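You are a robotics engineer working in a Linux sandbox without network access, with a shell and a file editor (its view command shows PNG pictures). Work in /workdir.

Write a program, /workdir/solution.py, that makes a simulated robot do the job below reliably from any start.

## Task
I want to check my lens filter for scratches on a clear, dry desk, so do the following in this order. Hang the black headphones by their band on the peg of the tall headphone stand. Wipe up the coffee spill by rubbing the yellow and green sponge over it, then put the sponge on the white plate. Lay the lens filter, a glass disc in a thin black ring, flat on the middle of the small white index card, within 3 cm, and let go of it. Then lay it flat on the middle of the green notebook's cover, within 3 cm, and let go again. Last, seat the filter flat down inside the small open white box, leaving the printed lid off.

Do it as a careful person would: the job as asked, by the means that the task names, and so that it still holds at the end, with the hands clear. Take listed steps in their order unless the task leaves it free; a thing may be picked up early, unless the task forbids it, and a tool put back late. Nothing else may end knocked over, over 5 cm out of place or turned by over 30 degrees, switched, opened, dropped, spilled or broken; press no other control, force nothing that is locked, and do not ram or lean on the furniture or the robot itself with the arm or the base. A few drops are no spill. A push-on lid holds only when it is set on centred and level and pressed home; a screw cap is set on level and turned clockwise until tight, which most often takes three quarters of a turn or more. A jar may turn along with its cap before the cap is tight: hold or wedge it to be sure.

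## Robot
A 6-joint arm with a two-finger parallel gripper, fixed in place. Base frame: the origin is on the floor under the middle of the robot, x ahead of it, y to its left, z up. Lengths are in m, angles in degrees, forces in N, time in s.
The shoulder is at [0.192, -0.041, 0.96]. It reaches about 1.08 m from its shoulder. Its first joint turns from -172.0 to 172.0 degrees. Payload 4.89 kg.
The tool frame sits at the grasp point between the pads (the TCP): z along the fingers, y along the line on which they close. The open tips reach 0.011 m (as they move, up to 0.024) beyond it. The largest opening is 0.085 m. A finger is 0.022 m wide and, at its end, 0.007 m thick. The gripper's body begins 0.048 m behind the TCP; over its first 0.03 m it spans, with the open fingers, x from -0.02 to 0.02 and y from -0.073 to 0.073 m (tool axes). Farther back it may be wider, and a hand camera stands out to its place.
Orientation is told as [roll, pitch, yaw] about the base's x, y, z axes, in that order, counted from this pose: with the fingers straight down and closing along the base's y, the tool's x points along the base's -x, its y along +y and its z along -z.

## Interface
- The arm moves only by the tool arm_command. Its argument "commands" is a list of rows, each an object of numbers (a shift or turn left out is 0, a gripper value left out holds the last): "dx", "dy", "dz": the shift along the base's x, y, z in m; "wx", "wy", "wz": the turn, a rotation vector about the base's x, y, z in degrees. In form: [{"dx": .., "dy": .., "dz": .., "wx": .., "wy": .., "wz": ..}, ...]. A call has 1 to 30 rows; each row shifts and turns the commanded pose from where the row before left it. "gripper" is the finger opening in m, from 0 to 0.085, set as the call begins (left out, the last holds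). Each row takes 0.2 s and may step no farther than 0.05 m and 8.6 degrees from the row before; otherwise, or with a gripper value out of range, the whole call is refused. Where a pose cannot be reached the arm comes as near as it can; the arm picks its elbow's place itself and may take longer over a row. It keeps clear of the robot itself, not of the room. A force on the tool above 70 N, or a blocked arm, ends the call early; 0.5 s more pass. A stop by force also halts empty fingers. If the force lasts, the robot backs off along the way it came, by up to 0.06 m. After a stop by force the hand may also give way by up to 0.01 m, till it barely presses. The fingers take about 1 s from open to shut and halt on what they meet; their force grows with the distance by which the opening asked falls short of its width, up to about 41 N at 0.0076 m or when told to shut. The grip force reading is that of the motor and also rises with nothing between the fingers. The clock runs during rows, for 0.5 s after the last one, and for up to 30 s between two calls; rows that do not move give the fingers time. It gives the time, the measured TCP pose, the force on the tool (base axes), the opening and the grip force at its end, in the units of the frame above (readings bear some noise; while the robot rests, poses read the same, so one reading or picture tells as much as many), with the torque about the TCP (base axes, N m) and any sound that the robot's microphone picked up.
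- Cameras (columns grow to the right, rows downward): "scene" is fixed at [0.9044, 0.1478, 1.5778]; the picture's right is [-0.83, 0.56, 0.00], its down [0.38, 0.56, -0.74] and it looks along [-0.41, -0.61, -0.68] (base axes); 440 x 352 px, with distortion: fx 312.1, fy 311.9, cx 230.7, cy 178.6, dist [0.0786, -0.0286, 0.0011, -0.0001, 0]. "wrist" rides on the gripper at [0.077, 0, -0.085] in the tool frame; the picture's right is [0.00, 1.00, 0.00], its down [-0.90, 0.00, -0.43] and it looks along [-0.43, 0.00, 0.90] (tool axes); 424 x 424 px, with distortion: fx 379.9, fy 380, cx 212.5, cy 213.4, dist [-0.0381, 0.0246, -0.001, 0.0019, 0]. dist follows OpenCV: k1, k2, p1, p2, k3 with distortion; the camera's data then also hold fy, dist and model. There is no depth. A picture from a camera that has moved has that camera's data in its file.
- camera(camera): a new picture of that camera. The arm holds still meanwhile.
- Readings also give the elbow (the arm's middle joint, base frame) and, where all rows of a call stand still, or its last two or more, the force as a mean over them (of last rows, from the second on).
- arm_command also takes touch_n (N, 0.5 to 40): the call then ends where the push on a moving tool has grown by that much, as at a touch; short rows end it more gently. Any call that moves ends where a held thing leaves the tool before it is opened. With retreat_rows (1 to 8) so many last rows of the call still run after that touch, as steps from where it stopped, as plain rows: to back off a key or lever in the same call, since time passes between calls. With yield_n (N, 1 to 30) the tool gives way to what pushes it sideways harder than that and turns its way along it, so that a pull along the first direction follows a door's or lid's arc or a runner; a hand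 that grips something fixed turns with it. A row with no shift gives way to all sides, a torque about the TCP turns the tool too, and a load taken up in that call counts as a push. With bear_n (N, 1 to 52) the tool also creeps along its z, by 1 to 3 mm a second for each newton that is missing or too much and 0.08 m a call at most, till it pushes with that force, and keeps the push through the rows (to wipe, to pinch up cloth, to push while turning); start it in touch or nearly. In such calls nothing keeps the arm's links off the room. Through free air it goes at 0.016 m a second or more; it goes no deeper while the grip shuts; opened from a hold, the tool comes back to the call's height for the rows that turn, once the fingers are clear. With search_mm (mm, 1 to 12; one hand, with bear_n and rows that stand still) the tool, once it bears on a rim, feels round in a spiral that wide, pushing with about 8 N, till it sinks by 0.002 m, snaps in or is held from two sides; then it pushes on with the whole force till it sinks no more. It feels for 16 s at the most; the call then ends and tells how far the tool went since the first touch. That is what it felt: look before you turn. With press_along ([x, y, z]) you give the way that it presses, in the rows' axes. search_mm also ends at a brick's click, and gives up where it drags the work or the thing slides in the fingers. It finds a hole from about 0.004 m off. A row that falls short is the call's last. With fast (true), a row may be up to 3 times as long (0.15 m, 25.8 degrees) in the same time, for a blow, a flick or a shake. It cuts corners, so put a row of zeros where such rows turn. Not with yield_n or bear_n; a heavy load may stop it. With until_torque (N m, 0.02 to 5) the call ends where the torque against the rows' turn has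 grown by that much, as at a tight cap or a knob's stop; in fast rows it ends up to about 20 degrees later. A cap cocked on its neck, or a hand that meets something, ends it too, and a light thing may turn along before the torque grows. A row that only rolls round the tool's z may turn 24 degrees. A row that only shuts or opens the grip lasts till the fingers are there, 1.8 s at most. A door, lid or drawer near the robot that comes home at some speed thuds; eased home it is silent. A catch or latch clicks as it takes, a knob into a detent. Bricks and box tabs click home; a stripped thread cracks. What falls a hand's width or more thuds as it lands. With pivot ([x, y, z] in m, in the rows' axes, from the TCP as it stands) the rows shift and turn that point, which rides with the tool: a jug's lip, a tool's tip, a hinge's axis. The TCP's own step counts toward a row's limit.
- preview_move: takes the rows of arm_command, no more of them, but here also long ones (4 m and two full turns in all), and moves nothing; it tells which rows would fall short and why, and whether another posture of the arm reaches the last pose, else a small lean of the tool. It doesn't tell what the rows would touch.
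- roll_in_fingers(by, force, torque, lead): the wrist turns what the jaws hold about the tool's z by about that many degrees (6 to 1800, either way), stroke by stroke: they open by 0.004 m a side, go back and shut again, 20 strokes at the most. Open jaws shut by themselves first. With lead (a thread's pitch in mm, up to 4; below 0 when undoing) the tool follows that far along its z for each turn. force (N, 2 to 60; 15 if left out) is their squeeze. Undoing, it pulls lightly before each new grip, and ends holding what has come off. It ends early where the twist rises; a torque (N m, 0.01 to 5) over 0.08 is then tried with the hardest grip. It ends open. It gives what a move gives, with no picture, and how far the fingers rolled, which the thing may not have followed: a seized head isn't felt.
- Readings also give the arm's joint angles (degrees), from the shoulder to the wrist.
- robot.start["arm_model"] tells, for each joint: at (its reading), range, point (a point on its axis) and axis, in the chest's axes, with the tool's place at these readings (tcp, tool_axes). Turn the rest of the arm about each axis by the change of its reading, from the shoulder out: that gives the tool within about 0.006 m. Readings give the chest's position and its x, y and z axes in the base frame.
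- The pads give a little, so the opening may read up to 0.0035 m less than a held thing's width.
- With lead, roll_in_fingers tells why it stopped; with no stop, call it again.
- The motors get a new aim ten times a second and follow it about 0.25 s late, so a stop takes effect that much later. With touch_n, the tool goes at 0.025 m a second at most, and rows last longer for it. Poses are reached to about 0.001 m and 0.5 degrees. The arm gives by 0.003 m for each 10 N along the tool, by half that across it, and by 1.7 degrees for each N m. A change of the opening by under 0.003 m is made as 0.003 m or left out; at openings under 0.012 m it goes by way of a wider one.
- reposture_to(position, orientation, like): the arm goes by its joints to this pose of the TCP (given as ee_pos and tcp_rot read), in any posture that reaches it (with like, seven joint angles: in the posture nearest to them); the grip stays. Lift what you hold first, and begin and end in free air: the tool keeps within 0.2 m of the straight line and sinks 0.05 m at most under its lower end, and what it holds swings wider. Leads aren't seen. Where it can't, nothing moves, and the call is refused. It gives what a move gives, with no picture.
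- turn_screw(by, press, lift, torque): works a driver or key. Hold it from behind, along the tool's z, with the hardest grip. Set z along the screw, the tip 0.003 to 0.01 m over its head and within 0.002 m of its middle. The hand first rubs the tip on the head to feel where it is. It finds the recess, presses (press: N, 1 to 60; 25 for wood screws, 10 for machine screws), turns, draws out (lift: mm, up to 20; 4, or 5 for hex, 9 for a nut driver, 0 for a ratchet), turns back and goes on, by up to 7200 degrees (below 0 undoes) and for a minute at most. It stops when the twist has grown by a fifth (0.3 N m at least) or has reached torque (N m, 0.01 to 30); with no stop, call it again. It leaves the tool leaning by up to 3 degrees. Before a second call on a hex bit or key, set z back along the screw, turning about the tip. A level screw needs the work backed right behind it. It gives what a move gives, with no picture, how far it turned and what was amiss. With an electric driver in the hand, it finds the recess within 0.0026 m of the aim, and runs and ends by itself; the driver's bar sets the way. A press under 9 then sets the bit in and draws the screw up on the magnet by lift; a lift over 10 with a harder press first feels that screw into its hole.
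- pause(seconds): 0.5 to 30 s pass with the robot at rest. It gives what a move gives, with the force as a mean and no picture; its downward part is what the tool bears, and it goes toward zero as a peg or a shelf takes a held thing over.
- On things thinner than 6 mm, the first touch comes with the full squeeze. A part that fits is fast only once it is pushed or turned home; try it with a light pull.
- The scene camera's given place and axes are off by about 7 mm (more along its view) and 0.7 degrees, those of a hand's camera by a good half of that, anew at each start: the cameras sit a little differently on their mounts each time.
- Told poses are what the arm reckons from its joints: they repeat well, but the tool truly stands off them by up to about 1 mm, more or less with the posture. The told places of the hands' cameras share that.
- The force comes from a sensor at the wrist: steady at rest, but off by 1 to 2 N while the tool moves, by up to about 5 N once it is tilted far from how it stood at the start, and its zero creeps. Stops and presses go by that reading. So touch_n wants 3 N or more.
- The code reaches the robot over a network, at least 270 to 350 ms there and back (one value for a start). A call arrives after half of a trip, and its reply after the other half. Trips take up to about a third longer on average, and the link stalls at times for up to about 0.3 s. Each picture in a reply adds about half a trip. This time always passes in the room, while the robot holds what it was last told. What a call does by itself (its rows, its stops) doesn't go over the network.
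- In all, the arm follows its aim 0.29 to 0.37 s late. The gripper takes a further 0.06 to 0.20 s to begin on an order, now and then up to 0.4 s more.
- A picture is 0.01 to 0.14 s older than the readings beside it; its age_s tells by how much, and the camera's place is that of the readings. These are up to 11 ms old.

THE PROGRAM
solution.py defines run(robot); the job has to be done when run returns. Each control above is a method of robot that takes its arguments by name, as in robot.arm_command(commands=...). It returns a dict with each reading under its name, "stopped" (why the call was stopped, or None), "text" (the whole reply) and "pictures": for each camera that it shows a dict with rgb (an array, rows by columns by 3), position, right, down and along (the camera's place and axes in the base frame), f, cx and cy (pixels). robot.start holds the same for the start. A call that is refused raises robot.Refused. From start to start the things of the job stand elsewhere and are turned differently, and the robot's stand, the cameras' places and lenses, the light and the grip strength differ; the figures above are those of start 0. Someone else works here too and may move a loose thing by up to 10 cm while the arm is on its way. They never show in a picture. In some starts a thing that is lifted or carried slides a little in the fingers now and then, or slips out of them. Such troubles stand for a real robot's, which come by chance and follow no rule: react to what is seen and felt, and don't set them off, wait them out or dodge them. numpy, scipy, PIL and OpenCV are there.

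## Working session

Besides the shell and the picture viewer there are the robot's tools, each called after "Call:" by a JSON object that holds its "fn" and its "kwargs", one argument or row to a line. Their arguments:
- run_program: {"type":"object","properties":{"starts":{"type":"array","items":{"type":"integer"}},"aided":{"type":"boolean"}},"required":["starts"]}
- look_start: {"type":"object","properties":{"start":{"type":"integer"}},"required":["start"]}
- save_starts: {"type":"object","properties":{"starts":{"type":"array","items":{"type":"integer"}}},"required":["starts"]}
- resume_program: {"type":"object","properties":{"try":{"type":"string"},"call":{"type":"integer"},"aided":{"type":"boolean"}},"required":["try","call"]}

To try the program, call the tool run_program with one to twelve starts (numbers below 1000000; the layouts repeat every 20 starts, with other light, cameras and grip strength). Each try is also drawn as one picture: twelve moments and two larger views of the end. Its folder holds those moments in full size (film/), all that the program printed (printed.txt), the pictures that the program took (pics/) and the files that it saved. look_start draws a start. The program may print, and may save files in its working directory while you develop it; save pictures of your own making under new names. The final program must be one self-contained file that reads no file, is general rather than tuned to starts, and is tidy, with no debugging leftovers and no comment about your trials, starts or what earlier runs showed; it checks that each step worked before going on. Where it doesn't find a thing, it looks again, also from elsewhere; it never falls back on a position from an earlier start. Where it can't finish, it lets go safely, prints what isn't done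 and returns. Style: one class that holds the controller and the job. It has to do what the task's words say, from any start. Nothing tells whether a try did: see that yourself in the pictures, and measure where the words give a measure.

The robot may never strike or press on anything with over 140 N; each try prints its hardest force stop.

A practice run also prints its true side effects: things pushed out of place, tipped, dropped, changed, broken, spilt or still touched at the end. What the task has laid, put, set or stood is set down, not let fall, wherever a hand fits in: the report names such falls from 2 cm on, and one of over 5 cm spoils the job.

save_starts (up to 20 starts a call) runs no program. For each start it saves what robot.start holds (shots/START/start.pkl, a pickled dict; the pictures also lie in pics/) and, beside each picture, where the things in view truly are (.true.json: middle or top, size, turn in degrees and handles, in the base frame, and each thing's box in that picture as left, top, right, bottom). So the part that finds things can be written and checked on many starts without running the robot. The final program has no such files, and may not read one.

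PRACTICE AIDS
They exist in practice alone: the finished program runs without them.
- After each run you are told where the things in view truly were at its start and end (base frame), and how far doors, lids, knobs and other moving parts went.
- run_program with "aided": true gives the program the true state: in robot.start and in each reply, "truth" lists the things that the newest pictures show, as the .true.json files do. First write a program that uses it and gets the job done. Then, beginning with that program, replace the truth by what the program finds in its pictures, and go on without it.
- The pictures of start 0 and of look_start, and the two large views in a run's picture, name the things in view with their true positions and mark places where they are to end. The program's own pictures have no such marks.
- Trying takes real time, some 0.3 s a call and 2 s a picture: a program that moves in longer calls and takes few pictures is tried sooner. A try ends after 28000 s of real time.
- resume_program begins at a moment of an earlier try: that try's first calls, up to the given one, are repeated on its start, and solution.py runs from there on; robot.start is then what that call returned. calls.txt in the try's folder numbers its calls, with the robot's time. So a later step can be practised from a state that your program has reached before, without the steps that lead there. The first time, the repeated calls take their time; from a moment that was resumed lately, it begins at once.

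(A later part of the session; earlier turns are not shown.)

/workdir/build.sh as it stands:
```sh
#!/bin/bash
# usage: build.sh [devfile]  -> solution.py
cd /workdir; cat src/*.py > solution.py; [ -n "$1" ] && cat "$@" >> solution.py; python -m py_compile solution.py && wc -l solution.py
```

```bash
cd /workdir && ./build.sh >/dev/null; python audit.py 037 | grep -v "plate lay_sponge"; for d in runs/037_*; do echo $d $(grep "  lead_height" $d/log.txt | awk '{print $2}') "|" $(grep -c "travel<carry_filter" $d/log.txt); done
```

```text
417 {'grip cup': 1, 'grip band': 1, 'grip sponge': 1, 'wipe': 1, 'left 0': 1, 'lead': 1, 'grip filter': 3} ['card 1mm dz1', 'note 3mm dz0', 'box 1mm dz0']
423 {'grip cup': 1, 'grip band': 1, 'grip sponge': 1, 'wipe': 1, 'left 0': 1, 'grip filter': 4} ['card 5mm dz1', 'note 4mm dz0', 'box 0mm dz0']
      notice headphones 0.0106  -97  
      404.7 travel<carry_filter<lay_filter<move_filt STOP stopped in row 8: the held thing left the tool; the commanded pose is
      404.7 ['heard: thud']
      notice filter 0.0419  1  
425 {'grip cup': 1, 'grip band': 1, 'grip sponge': 1, 'wipe': 1, 'left 0': 1, 'lead': 1, 'grip filter': 3} ['card 1mm dz1', 'note 4mm dz0', 'box 1mm dz0']
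      weak still_there 0.63 0.83 shift [-0.3 -0.8  0. ] turn [ 0.   0.  -0.6] sponge close_on
431 {'grip band': 1, 'grip sponge': 1, 'wipe': 2, 'left 0': 1, 'grip filter': 3} ['card 5mm dz1', 'note 3mm dz0', 'box 0mm dz0']
437 {'grip cup': 1, 'grip band': 1, 'grip sponge': 1, 'wipe': 1, 'left 0': 1, 'lead': 1, 'grip filter': 3} ['card 1mm dz1', 'note 3mm dz0', 'box 1mm dz0']
443 {'grip cup': 1, 'grip band': 1, 'grip sponge': 1, 'wipe': 1, 'left 0': 1, 'lead': 1, 'grip filter': 3} ['card 0mm dz1', 'note 4mm dz0', 'box 1mm dz0']
451 {'grip band': 1, 'grip sponge': 1, 'wipe': 2, 'left 0': 1, 'grip filter': 3} ['card 5mm dz1', 'note 4mm dz0', 'box 1mm dz0']
      notice plate None  1  
471 {'grip band': 1, 'grip sponge': 1, 'wipe': 2, 'left 0': 1, 'grip filter': 3} ['card 1mm dz1', 'note 4mm dz0', 'box 1mm dz0']
      weak still_there 0.74 0.2 shift [1.3 2.2 0. ] turn [ 0.   0.  -0.1] headphones close_on
runs/037_start417 0.052 0.0 0.0 | 5
runs/037_start423 0.094 0.098 0.0 0.0 | 7
runs/037_start425 0.0 0.084 0.0 | 5
runs/037_start431 0.0 0.134 0.0 | 5
runs/037_start437 0.0 0.082 0.0 | 5
runs/037_start443 0.0 0.142 0.0 | 5
runs/037_start451 0.0 0.128 0.13 | 7
runs/037_start471 0.148 0.11 0.0 | 7
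```

```bash
cd /workdir && ls && ls runs | tail -20 && cat src/80_filter.py
```

```text
__pycache__
audit.py
base.py
boxdrop.py
build.sh
cache.py
dev.py
drop.py
e1.py
e2.py
e3.py
e4.py
ed.py
fake.py
fit1.py
fit2.py
hull.py
log.txt
pics
runs
shots
solution.py
src
src_029
src_031
src_035
start0
stub.py
surveys.py
t_320.py
t_ba.py
t_before.py
t_box.py
t_box2.py
t_box3.py
t_cal.py
t_crop.py
t_crop2.py
t_dbg.py
t_dbg2.py
t_dims.py
t_fil.py
t_find.py
t_flip.py
t_flip2.py
t_fp.py
t_l2.py
t_lead.py
t_lean.py
t_left.py
t_light.py
t_plan.py
t_ring.py
t_show.py
t_sp.py
t_spill.py
t_spill2.py
t_st.py
t_stand.py
t_stand2.py
t_sv.py
t_tf.py
t_tf2.py
t_tf3.py
t_tf4.py
t_tf5.py
t_tf5s.py
t_tf6.py
t_v.py
t_wplan.py
tmp
tools.py
views.pkl
036_start411
036_start412
036_start413
036_start414
036_start415
036_start416
036_start417
036_start418
036_start419
036_start423
036_start426
036_start431
037_start417
037_start423
037_start425
037_start431
037_start437
037_start443
037_start451
037_start471

    # ------------------------------------------------------------------ lens filter

    def middle_of(self, name):
        return self.things[name][0] + UP * SURFACES[name][2]

    def lead_near(self, views, centre):
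        """The places about a centre where the pictures show a long, dark cable."""
        places = self.lattice(centre + 0.002 * UP, 0.11, 0.001)
        ridge, shown = self.desk_map(views[:1], "ridge", places)
        shown &= np.linalg.norm(level(places - self.things["filter"][0]), axis=-1) > 0.036
        strokes = cv2.morphologyEx(np.uint8(shown & (ridge > 0.5)), cv2.MORPH_OPEN, disc(3))
        _, labels, sizes, _ = cv2.connectedComponentsWithStats(strokes)
        return places[(labels > 0) & (np.hypot(sizes[:, 2], sizes[:, 3]) > 60)[labels]]

    def lead_height(self, start, end, cell=0.002):
        """How high over the desk the lead stands between two places, where three pictures agree on it."""
        ahead, views = level(end - start), []
        steps = np.mgrid[0:np.linalg.norm(ahead) + cell:cell, -0.055:0.055:cell, 0.03:0.15:cell]
        way = placed((level(start) + UP * self.desk, turn(UP * bearing(ahead))), np.moveaxis(steps, 0, -1))
        sightings = np.zeros(way.shape[:3], int)
        for _ in range(3):
            view = self.look_at(way.mean(axis=(0, 1, 2)), 0.36, views, above_centre=8.0)
            if view:
                views.append(view)
                ridge, shown = self.sample(view, "ridge", self.project(view, way.reshape(len(way), -1, 3)))
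                sightings += (shown & (ridge > 0.3)).reshape(sightings.shape)
        pieces = [steps[(slice(None), *box)].reshape(3, -1)
                  for box in ndimage.find_objects(ndimage.label(sightings == 3, np.ones((3, 3, 3)))[0])]
        return max([piece[2].max() for piece in pieces if np.linalg.norm(np.ptp(piece, axis=1)) > 0.03], default=0.0)

    def lead_moves(self, name, lead, aside):
        """Ways to pinch the lead, so far along it from a thing's middle, and to lay it beside that thing."""
        middle = self.middle_of(name)
        spot = lead[np.linalg.norm(lead - middle, axis=1).argmin()]
        for step in (aside, 0.0):
            near = lead[np.linalg.norm(lead - spot, axis=1) < 0.022]
            along = np.linalg.svd(level(near - near.mean(axis=0)), full_matrices=False)[2][0]
            along *= np.sign(np.cross(UP, along) @ (middle - self.shoulder))
            spot = lead[np.linalg.norm(lead - spot - step * along, axis=1).argmin()]
        spot, across = level(near.mean(axis=0)) + UP * middle[2], np.cross(UP, along)
        facing, side, far, lean, swing = grid([-1, 1], [1, -1], [0.1, 0.085, 0.07, 0.055], [0, 15, 30, 45],
                                              [0, -25, 25])
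        axes = self.leaning(along * facing[:, None], 0 * lean)
        pinches = spot - self.tip_length(LEAD_OPENING) * axes[..., 2], axes
        tips = spot + across * (side * far - across @ (spot - middle))[:, None] + UP * (0.011 + lean[:, None] / 1e4)
        axes = turn(UP * swing[:, None]) @ turn(along * lean[:, None]) @ axes
        ends = tips - self.tip_length(0.0) * axes[..., 2], axes
        stations = pinches, raised(pinches, 0.04), ends, raised(ends, 0.02), backed(ends, 0.06)
        room = np.min([self.clearance(*pose, gap=LEAD_OPENING, skip=[name, "card", "notebook"])
                       for pose in stations], axis=0)
        costs = ((side < 0) - 20 * far + (lean / 38) ** 3 + np.abs(swing) / 60 + 16 * abs(aside)
                 + 50 * np.maximum(0.025 - room, 0) + np.abs(self.roll_to(pinches)) / 600)
        return [Record(cost=costs[i], pinch=picked(pinches, i), end=picked(ends, i))
                for i in np.flatnonzero(room > 0.005)]

    def move_lead(self, name, lead):
        """Pinches the lead where it crosses a thing's middle, and lays it aside."""
        moves = [move for aside in np.linspace(-0.05, 0.05, 5) for move in self.lead_moves(name, lead, aside)]
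        for move in sorted(moves, key=lambda move: move.cost)[:20]:
            if self.travel(raised(move.pinch, 0.04), gripper=LEAD_OPENING):
                if self.shift(-0.028 * UP) and self.lower(0.018):
                    self.shift(0.0018 * UP)
                    self.grip(0.0)
                    self.follow([raised(move.pinch, 0.025), raised(move.end, 0.015), move.end], 0.008, 3.0, touch_n=6)
                    self.grip(0.018)
                self.shift(-0.06 * self.axes[:, 2])
                return

    def free_place_on(self, name):
        """A place for the filter near a thing's middle, and the lead near it, which is moved if in the way."""
        side, off = grid(np.arange(0, 360, 30), [0.0, 0.005, 0.01, 0.015, 0.02])
        for allowed in (0.006, 0.011, 0.011, 0.021):
            lead = self.lead_near(self.find(name, 0.3), self.middle_of(name))
            if name == "box" or not len(lead):
                return 0 * UP, lead
            offsets = heading(side) * off[:, None]
            free = distances(level(self.middle_of(name) + offsets), level(lead), 0.045)
            usable = (free > 0.036) & (off < allowed)
            if usable.any():
                return offsets[np.where(usable, off - 0.6 * free, np.inf).argmin()], lead
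            self.move_lead(name, lead)
        raise RuntimeError(f"the headphones' lead lies across the {name}")

    def finger_costs(self, poses, rest, lead):
        """How ill the open fingers fit at these tool poses, round a filter that rests at that place."""
        base = self.surface_under(rest)
        room = self.room_for_grasps("filter", poses, FILTER_OPENING, [base])
        closing = poses[1][..., 1]
        tips = np.stack([rest + closing * out + np.cross(closing, UP) * side
                         for out in (-0.043, -0.032, 0.032, 0.043) for side in (-0.011, 0.0, 0.011)], axis=1)
        costs = 60 * np.maximum(0.015 - room, 0) + np.abs(self.roll_to(poses)) / 400 + 300 * closing[:, 2] ** 2
        if len(lead):
            costs += 400 * (0.012 - distances(level(tips), level(lead), 0.012).min(axis=1))
        if base:
            spare = np.min(SURFACES[base][:2] - np.abs(within(self.things[base], tips)[..., :2]), axis=(1, 2))
            costs += 500 * np.maximum(0.006 - spare, 0)
        if base == "box":
            costs += 100 * (closing @ self.things["box"][1][:, 1]) ** 2
        return np.where(room > 0.001, costs, np.inf)

    def plan_filter_grasps(self, lead):
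        """The fingers' tips on either side of the filter, level with its underside and clear of the box's walls."""
        lying = self.things["filter"]
        yaw, lean = grid(np.arange(0, 360, 5), [0, -10, 10, -20, 20])
        axes = self.leaning(heading(yaw), lean)
        tips = UP * 0.011 * np.abs(np.sin(np.radians(lean)))[:, None] + 0.6 * self.off_middle() @ lying[1]
        own = tips - self.tip_length(FILTER_OPENING) * axes[..., 2], axes
        poses = backed(compose(lying, own), 0.005 if self.is_propped("filter", lying) else 0.0)
        costs = self.finger_costs(poses, lying[0] + 0.6 * self.off_middle(), lead) + np.abs(lean) / 8
        return [Record(own=picked(own, i)) for i in cheapest(costs, 6)]

    def reach_filter(self, goal):
        """Brings the open tips down beside the filter, feeling for the surface if it lies flat on one."""
        if not (self.follow([backed(goal, 0.055)]) and self.follow([raised(goal, 0.012)], 0.01, touch_n=5)):
            return False
        if self.is_propped("filter", self.things["filter"]):
            return self.follow([goal], 0.004, touch_n=3) or self.shift(0.003 * UP)
        if self.lower(0.02) and self.place[2] < goal[0][2] + 0.0035:
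            self.things["filter"] = raised(self.things["filter"], self.place[2] - goal[0][2])
            return self.shift(0.0052 * UP)
        return False

    def off_middle(self):
        """For a filter in the box: the way to the box's middle, along its length."""
        along = self.things["box"][1][:, 0]
        inside = self.surface_under(self.things["filter"][0]) == "box"
        return inside * along * (along @ (self.things["box"][0] - self.things["filter"][0]))

    def lies_askew_in_box(self):
        """Whether the filter lies in the box so that the fingers find no room beside it."""
        lying = self.things["filter"]
        return (self.surface_under(lying[0]) == "box"
                and (self.is_propped("filter", lying) or np.linalg.norm(self.off_middle()) > 0.005))

    def nudge_filter(self):
        """With the fingers shut, pushes the filter off the box's rim, or draws it to the middle by its ring."""
        lying = self.things["filter"]
        propped = self.is_propped("filter", lying)
        way = unit(level(self.things["box"][0] - lying[0] + 0.1 * lying[1][:, 2]) if propped else self.off_middle())
        tips = level(lying[0] + way * (-0.046 if propped else 0.025)) + UP * (self.desk + BOX_HEIGHT + 0.0025)
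        axes = self.leaning(np.cross(UP, [way, -way]), np.zeros(2))
        starts = tips - self.tip_length(0.0) * axes[..., 2], axes
        for start in [picked(starts, i) for i in np.argsort(np.abs(self.roll_to(starts)))]:
            if self.travel(raised(start, 0.035), gripper=0.0):
                if self.follow([start], 0.004, touch_n=5):
                    if propped:
                        self.shift(0.045 * way, 0.004, touch_n=5)
                    elif self.lower(0.03, step=0.002):
                        self.press_through([(self.place + self.off_middle(), self.axes)], 5.0, 0.003)
                self.shift(0.06 * UP)
                return

    def find_filter(self):
        """Finds the filter and what it lies on; gives the lead near it."""
        views = self.find("filter", 0.28)
        base = self.surface_under(self.things["filter"][0])
        if base and self.notice(base, views) is None:
            self.find(base)
        return self.lead_near(views, self.things["filter"][0])

    def take_filter(self, lead):
        """Grips the filter by its ring and lifts it; tells whether it came along."""
        grasp = self.line_up("filter", lambda: self.plan_filter_grasps(lead))
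        if grasp is None:
            return False
        goal = compose(self.things["filter"], grasp.own)
        opening = BOX_OPENING if self.surface_under(goal[0]) == "box" else FILTER_OPENING
        self.grip(opening)
        if self.reach_filter(goal) and self.close_on("filter", 0.055, (0.0563, 0.063)):
            self.shift(0.045 * UP, 0.008)
        if not self.held:
            self.grip(opening)
            self.follow([backed(goal, HOVER["filter"])], 0.015)
        return bool(self.held)

    def pose_for_filter(self, place, lead):
        """The best tool pose for laying the held filter at a place, or None."""
        yaw = bearing(self.things["box"][1][:, 0]) + np.arange(0.0, 360.0, 2.0)
        poses = compose((place, turn(yaw[:, None] * UP)), inverse(self.hold))
        costs = self.finger_costs(poses, place, lead)
        return picked(poses, costs.argmin()) if np.isfinite(costs.min()) else None

    def carry_filter(self, pose, over):
        """Brings the held filter over a pose, as low as the lead, standing so high over the desk, allows."""
        height = self.desk + over + 0.04
        for place, axes in (self.pose, pose) if height > self.place[2] else ():
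            if self.held:
                self.travel((level(place) + UP * height, axes), skip=["notebook", "card"])
        return self.held and self.travel(raised(pose, 0.05), skip=["notebook", "card"])

    def lay_filter(self, name, offset, lead, over):
        """Carries the held filter to a thing, and lets go when that bears it."""
        pose = self.pose_for_filter(self.middle_of(name) + offset, lead)
        if not pose or not self.carry_filter(pose, over):
            return False
        view = self.photograph()
        if not self.still_there(name, view):
            return False
        self.centre_hold(view)
        pose = self.pose_for_filter(self.middle_of(name) + offset, lead)
        if pose and self.follow([raised(pose, 0.045)], 0.01):
            if self.lower(0.055) and self.held and self.place[2] < pose[0][2] + 0.014:
                self.lay_down(BOX_OPENING if name == "box" else FILTER_OPENING)
                return True
        self.shift(0.04 * UP, 0.008)
        return False

    def centre_hold(self, view):
        """Corrects the hold for a filter that has slid along the pads."""
        bare = changed(view, load=[], maps={})
        fit = self.fit(SHAPES["filter"], [bare], compose(self.pose, self.hold), ON_DESK[:2], stiffness=1.0)
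        if fit.support > 0.6:
            self.hold = compose(inverse(self.pose), fit.pose)

    def filter_lies_on(self, name):
        """Whether a look shows the filter lying flat at the middle of a thing."""
        if self.notice("filter", self.find(name, 0.3)[:1], 0.06) is None:
            self.find("filter", 0.28)
        lying = self.things["filter"]
        return np.linalg.norm(level(lying[0] - self.things[name][0])) < 0.024 and not self.is_propped("filter", lying)

    def move_filter(self, name):
        for _ in range(7):
            offset, lead = self.free_place_on(name)
            lead_by_filter = self.find_filter()
            if not self.lies_askew_in_box():
                over = self.lead_height(self.things["filter"][0], self.middle_of(name) + offset)
                laid = self.take_filter(lead_by_filter) and self.lay_filter(name, offset, lead, over)
                if laid and self.filter_lies_on(name):
                    return
                self.put_back()
            elif name != "box" or self.is_propped("filter", self.things["filter"]):
                self.nudge_filter()
            else:
                break
        if not self.filter_lies_on(name):
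            raise RuntimeError(f"the filter could not be laid at the middle of the {name}")
```

```bash
cd /workdir && cat src/00_head.py src/10_shapes.py src/30_cam.py && cat dev.py build.sh t_show.py tools.py
```

```text
"""Hang up the headphones, wipe up the spill, and take the lens filter to card, notebook and box."""
import itertools
from types import SimpleNamespace as Record

import cv2
import numpy as np
from scipy import ndimage
from scipy.optimize import least_squares
from scipy.spatial import ConvexHull, cKDTree
from scipy.spatial.transform import Rotation

UP = np.array([0.0, 0.0, 1.0])
FINGERS_DOWN = np.diag([-1.0, 1.0, -1.0])
ROW_KEYS = ("dx", "dy", "dz", "wx", "wy", "wz")

# The arm's links (m) and the joint ranges that keep it clear of itself and its mast (degrees).
UPPER_ARM, FOREARM, SIDE_OFFSET, WRIST_LINK, TOOL_LENGTH = 0.425, 0.392, 0.134, 0.1, 0.242
JOINT_LOW = np.array([-109.5, -50.0, 12.0, -55.0, 25.0, -170.0])
JOINT_HIGH = np.array([165.0, 100.0, 156.0, 268.0, 155.0, 170.0])
OPEN = 0.085

# The wrist camera in the tool frame: its place and its right, down and viewing axes.
CAMERA_PLACE = np.array([0.077, 0.0, -0.085])
CAMERA_AXES = np.array([[0.0, 1.0, 0.0], [-0.9027, 0.0, -0.4303], [-0.4303, 0.0, 0.9027]])

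USUAL_DESK_HEIGHT = 0.75


def unit(v):
    v = np.asarray(v, float)
    return v / np.maximum(np.linalg.norm(v, axis=-1, keepdims=True), 1e-12)


def dot(a, b):
    return np.sum(a * b, axis=-1)


def turn(vector):
    """The rotation matrix of a rotation vector in degrees."""
    return Rotation.from_rotvec(np.array(vector, float), degrees=True).as_matrix()


def turn_of(matrix):
    return Rotation.from_matrix(matrix).as_rotvec(degrees=True)


def heading(degrees):
    a = np.radians(degrees)
    return np.stack([np.cos(a), np.sin(a), np.zeros_like(a)], axis=-1)


def bearing(v):
    return np.degrees(np.arctan2(v[..., 1], v[..., 0]))


def level(v):
    return np.asarray(v, float) * [1.0, 1.0, 0.0]


def axes_from(z, x):
    """Right-handed axes (as columns) with the given z, and x as near as may be to the given x."""
    z, x = np.broadcast_arrays(unit(z), np.asarray(x, float))
    x = unit(x - z * dot(x, z)[..., None])
    return np.stack([x, np.cross(z, x), z], axis=-1)


def placed(pose, points):
    """Points given in a frame (place, axes), told in that frame's parent."""
    return np.asarray(points, float) @ pose[1].T + pose[0]


def within(pose, points):
    return (np.asarray(points, float) - pose[0]) @ pose[1]


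def compose(outer, inner):
    """A pose that is given within another, told in that one's parent; either may be a stack of poses."""
    return outer[0] + (outer[1] @ np.asarray(inner[0], float)[..., None])[..., 0], outer[1] @ inner[1]


def zip_poses(poses):
    return np.array([pose[0] for pose in poses]), np.array([pose[1] for pose in poses])


def picked(poses, index):
    return poses[0][index], poses[1][index]


def inverse(pose):
    return -pose[0] @ pose[1], pose[1].T


def grid(*values):
    """All combinations of the values, one array for each argument."""
    return [g.ravel() for g in np.meshgrid(*[np.asarray(v, float) for v in values], indexing="ij")]


def cheapest(costs, count):
    """The flat indices of so many of the finite costs, from the lowest on."""
    return np.argsort(costs, axis=None)[:min(count, np.isfinite(costs).sum())]


def thinned(points, cell):
    """One of the points for each cell that they fill."""
    return points[np.unique(np.round(points / cell), axis=0, return_index=True)[1]]


def grown(points, by):
    """The points, each with a level ring of others round it."""
    return np.vstack([points] + [points + by * heading(side) for side in np.arange(0.0, 360.0, 45.0)])


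def distances(points, others, most):
    """How far each point is from the nearest of the others, up to a limit."""
    tree = cKDTree(others, balanced_tree=False, compact_nodes=False)
    return np.minimum(tree.query(points, distance_upper_bound=most)[0], most)


def inside_by(outline, points):
    """Seen from above: how far points lie inside the convex hull of other points."""
    sides = ConvexHull(outline[:, :2]).equations
    return -np.max(points[..., :2] @ sides[:, :2].T + sides[:, 2], axis=-1)


def disc(width):
    return cv2.getStructuringElement(cv2.MORPH_ELLIPSE, (width, width))


def largest_patch(mask):
    labels = cv2.connectedComponents(np.uint8(mask))[1]
    return labels == np.bincount(labels[labels > 0]).argmax()


def raised(pose, by):
    return pose[0] + by * UP, pose[1]


def backed(pose, by):
    """A tool pose drawn back along the fingers."""
    return pose[0] - by * pose[1][..., 2], pose[1]


def slab(length, width, height, foot=0.0):
    return np.stack(grid([-length / 2, length / 2], [-width / 2, width / 2], [foot, height]), axis=-1)


def round_part(rings, axes=np.eye(3), centre=(0.0, 0.0, 0.0)):
    """The corners of a convex body of elliptic rings, each given as two radii and a place along z."""
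    circle = heading(np.arange(0.0, 360.0, 15.0))
    return np.vstack([circle * [a, b, 0] + z * UP for a, b, z in rings]) @ axes.T + centre


def band_point(angle):
    """The middle of the lying headphones' band, and its direction, at an angle from its crown."""
    def point(a):
        radius, height = [np.interp(a, BAND[:, 0], BAND[:, column])[..., None] for column in (1, 2)]
        return heading(a) * radius + UP * height
    angle = np.asarray(angle, float)
    return point(angle), unit(point(angle + 8) - point(angle - 8))


def cup_pose(cup):
    """An ear cup's middle and its axes: x along its length, y up, z through its faces."""
    return cup[:3], turn(UP * cup[3]) @ turn([90, 0, 0])


def headphone_parts():
    parts = []
    for first, last, steps, thickness, width in BAND_SECTIONS:
        middle, along = band_point(np.linspace(first, last, steps + 1))
        across = unit(np.cross(along, UP))
        corners = np.stack([middle + across * thickness * a + np.cross(across, along) * width * b
                            for a in (-0.5, 0.5) for b in (-0.5, 0.5)], axis=1)
        parts += [np.vstack(corners[i:i + 2]) for i in range(steps)]
    for cup in CUPS:
        rings = [(0.056 * size, 0.0425 * size, -np.sign(cup[1]) * out)
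                 for size, out in ((0.88, -0.0207), (1.0, -0.016), (1.0, 0.0097), (0.69, 0.0207))]
        parts.append(round_part(rings, cup_pose(cup)[1], cup[:3]))
    return parts


# The lying headphones, x toward the band's crown. Band: angle, radius and height of its middle line;
# its bare and padded sections: angles, pieces, thickness and width; cups: middle and heading;
# crown: the place that rests on the peg, with x upward when they hang and z across the band.
BAND = np.array([[-95, 0.090, 0.044], [-70, 0.093, 0.037], [-50, 0.086, 0.028], [-20, 0.084, 0.018],
                 [0, 0.082, 0.015], [20, 0.078, 0.016], [45, 0.074, 0.022], [65, 0.073, 0.030], [95, 0.092, 0.036]])
BAND_SECTIONS = [(-92, -53, 3, 0.004, 0.025), (-53, 64, 9, 0.0155, 0.03), (64, 92, 3, 0.004, 0.025)]
CUPS = np.array([[-0.047, -0.056, 0.0426, -21.3], [-0.0556, 0.0574, 0.0417, 13.6]])
CROWN = np.array([0.075, 0.0, 0.016]), turn([0, 0, 4]) @ turn([0, 12, 0])

# The stand, x from the peg's free end toward the post.
PEG_HEIGHT, PEG_RADIUS, PEG_END, POST_PLACE = 0.265, 0.011, -0.04, 0.04
ALONG_X = turn([0, 90, 0])
STAND_FOOT = round_part([(0.0633, 0.0633, 0.0), (0.0633, 0.0633, 0.01)])
STAND_POST = round_part([(0.007, 0.007, 0.01), (0.007, 0.007, 0.255)], centre=(POST_PLACE, 0, 0))
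STAND_PEG = round_part([(PEG_RADIUS, PEG_RADIUS, x) for x in (PEG_END, 0.046)], ALONG_X, UP * PEG_HEIGHT)
STAND_LIP = round_part([(0.0157, 0.0157, x) for x in (PEG_END, PEG_END + 0.003)], ALONG_X, UP * (PEG_HEIGHT + 0.002))

# Weights on the logarithms of red, green and blue that make a colour stand out from the wooden desk.
SHADES = {"green": (-1, 1, 0), "white": (-1, 0, 2), "black": (-2, 0, 1), "dark": (-0.6, -0.9, 0.5),
          "brown": (0.6, 0, -1), "not green": (0.5, -2, 0.5), "lime": (-0.5, 1, -0.5)}

# The small motions (m, degrees) by which a fit may move a thing: any, and those along the desk.
ANY_WAY = np.diag([0.001] * 3 + [0.5] * 3)
ON_DESK = ANY_WAY[[0, 1, 5]]

# How far (m) the rounds of a fit look for edges, from a good guess and from a rough one.
CLOSE, WIDE = (0.012, 0.008, 0.005, 0.003, 0.003), (0.028, 0.022, 0.016, 0.012, 0.008, 0.005, 0.003, 0.003)


def skin(parts, spacing=0.01):
    """Points all over the faces of convex parts."""
    points = []
    for a, b, c in np.vstack([part[ConvexHull(part).simplices] for part in parts]):
        steps = np.linspace(0, 1, 2 + int(np.linalg.norm([b - a, c - a, c - b], axis=1).max() / spacing))
        u, v = grid(steps, steps)
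        points.append((a + np.outer(u, b - a) + np.outer(v, c - a))[u + v < 1.001])
    return thinned(np.vstack(points), 0.6 * spacing)


def best_of(fits):
    return max(fits, key=lambda fit: fit.rank, default=None)


def changed(record, **changes):
    return Record(**{**vars(record), **changes})


def shape_of(parts, shade, contrast, least, turns, height, more=()):
    """What a thing looks like, in a frame under its middle.

    Its convex parts, their shade and its usual step at their edge, the least share of the outline that
    pictures have to bear out, the range of turns that differ, its mean height and parts of other shades.
    """
    return Record(parts=parts, shade=shade, contrast=contrast, least=least, turns=turns, height=height,
                  body=[*parts, *more], skin=skin([*parts, *more]))


def lying_headphones(rest, crown_roll):
    """The headphones' shape when they rest in that pose, with their crown as it is to hang."""
    shape = shape_of([placed(rest, part) for part in headphone_parts()], "black", 0.6, 0.4, 360, 0.035)
    return changed(shape, rest=rest, cup_skin=skin(shape.parts[-2:]),
                   crown=compose(rest, (CROWN[0], CROWN[1] @ turn([crown_roll, 0, 0]))))


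BOX_HEIGHT = 0.031
SHAPES = {
    "notebook": shape_of([slab(0.21, 0.148, 0.013, 0.008)], "green", 0.4, 0.5, 180, 0.012,
                         [slab(0.21, 0.158, 0.012)]),
    "plate": shape_of([round_part([(0.06, 0.06, 0.0), (0.1013, 0.1013, 0.02)])], "white", 0.6, 0.6, 0, 0.018),
    "card": shape_of([slab(0.127, 0.076, 0.002)], "white", 0.6, 0.7, 180, 0.002),
    "box": shape_of([slab(0.104, 0.079, BOX_HEIGHT)], "white", 0.6, 0.72, 180, 0.018),
    "sponge": shape_of([slab(0.089, 0.061, 0.032, 0.024)], "green", 0.35, 0.6, 180, 0.03,
                       [slab(0.089, 0.061, 0.024)]),
    "stand": shape_of([STAND_FOOT, STAND_PEG, STAND_LIP], "black", 0.6, 0.55, 0, 0.008, [STAND_POST]),
    "headphones": lying_headphones((0 * UP, np.eye(3)), 0),
    "filter": shape_of([round_part([(0.03, 0.03, 0.0), (0.03, 0.03, 0.007)])], "dark", 0.45, 0.7, 0, 0.004),
}
OVERTURNED = {
    "sponge": shape_of([slab(0.089, 0.061, 0.032)], "lime", 0.22, 0.6, 180, 0.03),
    "headphones": lying_headphones((0.071 * UP, turn([0, 18, 0]) @ turn([181.5, 0, 0])), 180),
}
LIP = shape_of([STAND_LIP], "black", 0.6, 0.55, 0, PEG_HEIGHT)
CARRIED, WHITE = {"headphones", "sponge", "filter"}, {"plate", "card", "box"}
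BAND_OPENING, CUP_OPENING, SPONGE_OPENING = 0.044, 0.075, 0.08
FILTER_OPENING, BOX_OPENING, LEAD_OPENING = 0.075, 0.068, 0.028
SPONGE_SIZE = np.array([0.089, 0.061])
CARRY_RISE = 0.12
HOVER = {"headphones": 0.1, "sponge": 0.12, "filter": 0.11}

# What other things may lie on: the half sizes of the surface, and its height over the desk.
SURFACES = {"notebook": (0.105, 0.074, 0.013), "card": (0.0635, 0.038, 0.002),
            "box": (0.049, 0.0365, 0.0035), "plate": (0.07, 0.07, 0.006)}

# The shade in which the filter's ring stands out from what lies under it, by what step, and how much of it.
RING_LOOKS = {None: ("black", 0.5, 0.7), "notebook": ("not green", 0.45, 0.7), "card": ("dark", 0.5, 0.7),
              "box": ("dark", 0.18, 0.55), "plate": ("dark", 0.5, 0.7), "mixed": ("dark", 0.28, 0.7)}


    # ------------------------------------------------------------------ pictures

    def view_of(self, picture):
        """A picture with its camera's geometry; a wrist picture also knows where the hand hides it."""
        view = Record(
            rgb=np.asarray(picture["rgb"]), told_place=np.array(picture["position"], float),
            told_axes=Rotation.from_matrix([picture[k] for k in ("right", "down", "along")]).as_matrix(),
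            matrix=np.array([[picture["f"], 0, picture["cx"]],
                             [0, picture.get("fy", picture["f"]), picture["cy"]], [0, 0, 1.0]]),
            dist=np.array(picture.get("dist", np.zeros(5)), float), tool=self.pose, gap=self.gap,
            load=[], maps={})
        view.place, view.axes = view.told_place, view.told_axes
        return view

    def correct(self, view, error):
        """Sets a wrist view's camera pose, given the error of the camera's mount."""
        view.place = view.told_place + error[:3] @ view.told_axes
        view.axes = Rotation.from_rotvec(error[3:]).as_matrix() @ view.told_axes
        return view

    def photograph(self):
        picture = self.robot.camera(camera="wrist")["pictures"]["wrist"]
        return self.mask_load(self.correct(self.view_of(picture), self.mount_error))

    def mask_load(self, view):
        """Tells a view what the load hides; a squeezed sponge bulges."""
        if self.held:
            bulge = 1.15 if self.held == "sponge" else 1.0
            view.load, view.maps = [placed(self.hold, bulge * part) for part in self.shapes[self.held].body], {}
        return view

    @staticmethod
    def project(view, points):
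        c = (np.asarray(points, float) - view.place) @ view.axes.T
        depth = np.maximum(c[..., 2], 1e-3)
        x, y = c[..., 0] / depth, c[..., 1] / depth
        k1, k2, p1, p2, k3 = view.dist
        r2 = np.minimum(x * x + y * y, 1.0)
        gain = 1 + r2 * (k1 + r2 * (k2 + r2 * k3))
        near = r2 < 1.0
        u = x * gain + near * (2 * p1 * x * y + p2 * (r2 + 2 * x * x))
        v = y * gain + near * (p1 * (r2 + 2 * y * y) + 2 * p2 * x * y)
        m = view.matrix
        return np.clip(np.stack([m[0, 0] * u + m[0, 2], m[1, 1] * v + m[1, 2]], axis=-1), -5e3, 5e3)

    @staticmethod
    def rays(view, pixels):
        flat = cv2.undistortPoints(np.asarray(pixels, float).reshape(-1, 1, 2), view.matrix, view.dist)[:, 0]
        return unit(np.c_[flat, np.ones(len(flat))] @ view.axes)

    def on_plane(self, view, pixels, height):
        rays = self.rays(view, pixels)
        return view.place + rays * ((height - view.place[2]) / np.minimum(rays[:, 2], -1e-3))[:, None]

    def camera_poses(self, places, target, roll, above_centre=0.0):
        """Tool poses that put the wrist camera at the places, with the target so far above its centre."""
        sight = unit(target - places)
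        outward = unit(level(target - self.shoulder))
        down = axes_from(sight, outward + 0.7 * UP)
        a = np.radians(roll)[..., None]
        down = axes_from(sight, down[..., 0] * np.cos(a) + down[..., 1] * np.sin(a))[..., 0]
        b = np.radians(above_centre)
        along, down = sight * np.cos(b) + down * np.sin(b), down * np.cos(b) - sight * np.sin(b)
        axes = np.stack([np.cross(down, along), down, along], axis=-1) @ CAMERA_AXES
        axes = axes_from(axes[..., 2], axes[..., 0])
        return places - axes @ CAMERA_PLACE, axes

    def look_from(self, places, costs, target, rolls=(0, -40, 40), above_centre=3.0):
        """A picture of the target from the cheapest of the camera places that the arm can take, or None."""
        which, roll = grid(range(len(places)), rolls)
        which = which.astype(int)
        places, axes = self.camera_poses(places[which], target, roll, above_centre)
        room = self.clearance(places, axes, self.gap if self.held else OPEN, self.load_balls())
        costs = costs[which] + np.abs(self.roll_to((places, axes))) / 900 + 10 * np.maximum(0.04 - room, 0)
        if self.held:
            costs += 8 * np.maximum(0.1 - inside_by(self.desk_outline, places), 0)
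        for i in [i for i in np.argsort(costs) if room[i] > 0.02][:6]:
            if self.travel((places[i], axes[i])):
                if not self.held and self.gap < 0.06:
                    self.grip(OPEN)
                return self.photograph()
        return None

    def look_at(self, target, distance, unlike=(), slant=0.0, above_centre=3.0):
        """A picture from about that far and that slant, from a side that other views did not take."""
        slants, sides, scales = grid([0.1, 12, 24, 36, 48, 60], np.arange(0, 360, 30), [1.0, 1.25, 1.6])
        away = heading(sides) * np.sin(np.radians(slants))[:, None] + UP * np.cos(np.radians(slants))[:, None]
        places = target + away * distance * scales[:, None]
        costs = np.abs(slants - slant) / 100 + (scales - 1) + 0.3 * np.linalg.norm(places - self.place, axis=1)
        for view in unlike:
            costs += 2 * np.maximum(0.5 - np.linalg.norm(away - unit(view.place - target), axis=1), 0)
        return self.look_from(places, costs, target, np.arange(-150, 181, 30), above_centre)

    def look_out(self, side, target, rolls=(0, -30, 30)):
        """A picture taken high up and close to the robot, as near as may be to a bearing."""
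        offsets, radii = grid(np.arange(-40, 41, 4), [0.38, 0.42, 0.46])
        places = level(self.shoulder) + heading(side + offsets) * radii[:, None] + UP * (self.desk + 0.5)
        return self.look_from(places, np.abs(offsets) / 30 + radii, target, rolls)

    def survey(self, shift=0.0):
        """Pictures of the work area that the scene camera watches."""
        scene = self.view_of(self.robot.start["pictures"]["scene"])
        ahead = bearing(self.on_plane(scene, [scene.matrix[:2, 2]], self.desk)[0] - self.shoulder) + shift
        stations = [(44, 60, 0.58, 0), (34, 38, 0.54, 0), (26, 22, 0.88, -150), (14, 16, 0.52, -60), (4, 8, 0.88, 0),
                    (0, -6, 0.52, 0), (-10, -28, 0.52, 40), (-16, -26, 0.88, 0), (-26, -44, 0.6, 0)]
        if bearing(turn(-ahead * UP) @ (self.place - self.shoulder)) < 0:
            stations.reverse()
        views = [self.look_out(ahead + side, level(self.shoulder) + heading(ahead + aim) * far + UP * self.desk,
                               (roll, roll - 20, roll + 20)) for side, aim, far, roll in stations]
        return [view for view in views if view]


# ---- practice-only hooks
import pickle as _pk, resource as _res, traceback as _tb, sys as _sys
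_log = open('log.txt', 'w'); _views = open('views.pkl', 'wb'); _n = [0]; _LIMIT = [1e9]
def _say(*a):
    print(*a, file=_log, flush=True)
def _who():
    return '<'.join(f.name for f in _tb.extract_stack()[-3:-9:-1] if f.name not in ('follow', 'shift', '_w', '_command_d', '<listcomp>', 'look_from'))
_photo, _cmd, _notice, _search = DeskJob.photograph, DeskJob.command, DeskJob.notice, DeskJob.search
def _photograph(self):
    v = _photo(self); v.index = _n[0]; _n[0] += 1
    _pk.dump(dict(view=v, who=_who(), things=dict(self.things), held=self.held, hold=self.hold, desk=self.desk, err=self.mount_error,
                  clutter=self.clutter, desk_outline=self.desk_outline, time=self.reply['time'], truth=_truth[0]), _views); _views.flush()
    _say('PIC', v.index, _who()); return v
def _command(self, rows, **o):
    if self.reply['time'] > _LIMIT[0]: raise RuntimeError('dev time limit')
    ok = _cmd(self, rows, **o); r = self.reply
    _say('%.1f' % r['time'], _who(), len(rows), o or '', 'p', np.round(self.place, 4), 'F', r['contact_force'], 'gap', r['finger_gap'], r['gripper_force'], 'q', np.int32(r['joint angles'])[[0, 1, 3, 4, 5, 6]],
         '' if ok else 'STOP ' + str(r['stopped']), [l for l in r['text'].split('\n') if 'reach' in l or 'sound' in l or 'heard' in l] or '')
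    return ok
def _notice2(self, name, *a, **k):
    m = _notice(self, name, *a, **k); _say('  notice', name, None if m is None else round(float(m), 4), np.round(self.things[name][0], 4), round(float(bearing(self.things[name][1][:, 0]))), 'PROPPED %.0f' % np.degrees(np.arccos(min(1, self.things[name][1][2, 2]))) if self.is_propped(name, self.things[name]) else '', 'OVER' if name == 'headphones' and self.shapes[name] is OVERTURNED[name] else ''); return m
def _search2(self, name, *a, **k):
    f = _search(self, name, *a, **k); _say('  search', name, f and (round(float(f.support), 2), round(float(f.seen), 2), np.round(f.pose[0], 3))); return f
DeskJob.photograph, DeskJob.command, DeskJob.notice, DeskJob.search = _photograph, _command, _notice2, _search2
_truth = [None]; _init, _fit, _hold = DeskJob.__init__, DeskJob.fit, DeskJob.check_hold
class _Spy:
    def __init__(s, r): s._r = r
    def __getattr__(s, k): return getattr(s._r, k)
    def camera(s, **k):
        o = s._r.camera(**k); _truth[0] = o.get('truth'); return o
def _init2(self, robot): _init(self, _Spy(robot))
def _fit2(self, *a, **k):
    f = _fit(self, *a, **k); w = _sys._getframe(1).f_code.co_name
    if w not in ('search', '<genexpr>', 'notice', '<listcomp>', 'fits_near', 'fit_stand'):
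        _say('  fit', w + ('' if w != 'still_there' else ' ' * 0),  round(float(f.support), 2), round(float(f.seen), 2), 'shift', np.round(within(a[2], f.pose[0]) * 1000, 1), 'turn', np.round(turn_of(a[2][1].T @ f.pose[1]), 1), _sys._getframe(1).f_locals.get('name', ''), _sys._getframe(2).f_code.co_name)
    return f
DeskJob.__init__, DeskJob.fit = _init2, _fit2
_cl = DeskJob.coffee_left
def _cl2(self, spill):
    w = _cl(self, spill); _say('  coffee_left', len(w), 'of', len(spill) * 4); return w
DeskJob.coffee_left = _cl2
_pw, _ps = DeskJob.plan_loops, DeskJob.plan_strokes
def _pw2(self, wet):
    r = _pw(self, wet); _say('  plan_wiping', len(wet), 'missed', len(r[1])); return r
def _ps2(self, wet):
    r = _ps(self, wet); _say('  plan_wiping strokes', len(wet), len(r)); return r
DeskJob.plan_loops, DeskJob.plan_strokes = _pw2, _ps2
_co = DeskJob.clear_off
def _co2(self): _say('TRACE', _tb.format_exc()); _co(self)
DeskJob.clear_off = _co2
_lh = DeskJob.lead_height
def _lh2(self, a, b):
    h = _lh(self, a, b); _say('  lead_height', round(float(h), 3), list(np.round(a, 4)), list(np.round(b, 4))); return h
DeskJob.lead_height = _lh2
#!/bin/bash
# usage: build.sh [devfile]  -> solution.py
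cd /workdir; cat src/*.py > solution.py; [ -n "$1" ] && cat "$@" >> solution.py; python -m py_compile solution.py && wc -l solution.py
import sys; from tools import *; import solution as S
from fake import Fake
def job_at(n,d):
    j=S.DeskJob(Fake(n if isinstance(n,int) else int(n.split('start')[-1]))); j.things=dict(d['things']); j.held,j.hold,j.desk,j.mount_error,j.clutter=d['held'],d['hold'],d['desk'],d['err'],d['clutter']
    j.desk_outline=d.get('desk_outline'); j.place,j.axes=d['view'].tool; j.gap=d['view'].gap; return j
def overlay(j,v,names=None):
    im=v.rgb.copy()
    for name,pose in j.things.items():
        if name==j.held: pose=S.compose(v.tool,j.hold)
        if names and name not in names: continue
        P,_=j.outline(v,[S.placed(pose,p) for p in S.SHAPES[name].parts])
        for x in j.project(v,P)[::2]: cv2.circle(im,(int(round(x[0])),int(round(x[1]))),1,(255,0,255),-1)
    return im
if __name__=='__main__':
    ims=[];L=[]; plain='-p' in sys.argv; A=[a for a in sys.argv[1:] if a[0]!='-']
    for a in A:
        n,idx=a.split(':'); n=int(n) if n.isdigit() else '/workdir/runs/'+n; D=shots(n)
        for i in idx.split(','):
            for k in (range(int(i.split('..')[0]),int(i.split('..')[1])+1) if '..' in i else [int(i)]):
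                d=D[k]; j=job_at(n,d); ims.append(d['view'].rgb if plain else overlay(j,d['view'])); L.append(f'{str(n)[-4:]}:{k%len(D)}')
    cols=4 if len(ims)<=12 else 5
    save('tmp/a.png',mosaic(ims,cols,0.8 if cols==4 else 0.64,L))
import pickle, json, numpy as np, cv2
def load(s):
    st=pickle.load(open(f'/workdir/shots/{s}/start.pkl','rb'))
    tr=json.load(open(f'/workdir/shots/{s}/pics/000_scene.true.json'))['things']
    return st,{t['name']:t for t in tr}
def save(p,rgb): cv2.imwrite(p,np.ascontiguousarray(rgb[...,::-1]))
def mosaic(ims,n,scale=1.0,labels=None):
    out=[]
    for i,im in enumerate(ims):
        im=cv2.resize(im,None,fx=scale,fy=scale,interpolation=cv2.INTER_CUBIC if scale>1 else cv2.INTER_AREA)
        im=np.ascontiguousarray(im)
        if labels is not None: cv2.putText(im,str(labels[i]),(4,18),0,0.6,(255,255,0),2)
        out.append(im)
    H=max(i.shape[0] for i in out);W=max(i.shape[1] for i in out)
    m=np.zeros((H*((len(out)+n-1)//n),W*n,3),np.uint8)
    for i,im in enumerate(out):
        m[H*(i//n):H*(i//n)+im.shape[0],W*(i%n):W*(i%n)+im.shape[1]]=im
    return m
from scipy.spatial.transform import Rotation as Rot
def rz(a): return Rot.from_euler('z',a,degrees=True).as_matrix()
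def Kd(p): return np.array([[p['f'],0,p['cx']],[0,p.get('fy',p['f']),p['cy']],[0,0,1.]]),np.array(p['dist'],float)
def camR(p): return np.array([p['right'],p['down'],p['along']],float)
def rays(p,uv):
    K,d=Kd(p); n=cv2.undistortPoints(np.array(uv,float).reshape(-1,1,2),K,d).reshape(-1,2)
    r=np.c_[n,np.ones(len(n))]@camR(p); return r/np.linalg.norm(r,axis=1)[:,None]
def proj(p,X):
    X=np.asarray(X,float); c=(X-np.array(p['position']))@camR(p).T; K,d=Kd(p)
    z=np.maximum(c[...,2],1e-3); x=np.clip(c[...,0]/z,-1.3,1.3); y=np.clip(c[...,1]/z,-1.3,1.3); r2=x*x+y*y
    k=1+d[0]*r2+d[1]*r2*r2+d[4]*r2**3
    return np.stack([K[0,0]*(x*k+2*d[2]*x*y+d[3]*(r2+2*x*x))+K[0,2],K[1,1]*(y*k+d[2]*(r2+2*y*y)+2*d[3]*x*y)+K[1,2]],-1)
def tri(obs):
    A=np.zeros((3,3));b=np.zeros(3)
    for o,r in obs:
        M=np.eye(3)-np.outer(r,r);A+=M;b+=M@o
    X=np.linalg.solve(A,b); return X,[float(np.round(np.linalg.norm(np.cross(X-o,r)),4)) for o,r in obs]
def deskframe(s):
    S=load(s%20)[1]['headphone stand']; return np.r_[S.get('top',S.get('centre'))[:2],0],rz(S['yaw'])
def todesk(p,s):
    o,D=deskframe(s); q=dict(p); q['position']=D.T@(np.array(p['position'])-o)
    for k in('right','down','along'): q[k]=D.T@np.array(p[k])
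    return q
def ortho(p,x0,x1,y0,y1,z,res):
    xs=np.arange(x0,x1,res);ys=np.arange(y1,y0,-res);X,Y=np.meshgrid(xs,ys)
    uv=proj(p,np.stack([X,Y,np.full_like(X,z)],-1)).astype(np.float32)
    return cv2.remap(p['rgb'],uv[...,0],uv[...,1],cv2.INTER_CUBIC)
import glob
def survey(n):
    f=sorted(glob.glob(f'/workdir/runs/*_start{n}/survey.pkl'))[-1]
    return pickle.load(open(f,'rb'))
def rundir(n): return sorted(glob.glob(f'/workdir/runs/*_start{n}'),key=lambda d:int(d.split('/')[-1].split('_')[0]))[-1] if isinstance(n,int) else n
def shots(n):
    out=[]; f=open(rundir(n)+'/views.pkl','rb')
    while True:
        try: out.append(pickle.load(f))
        except EOFError: return out
```

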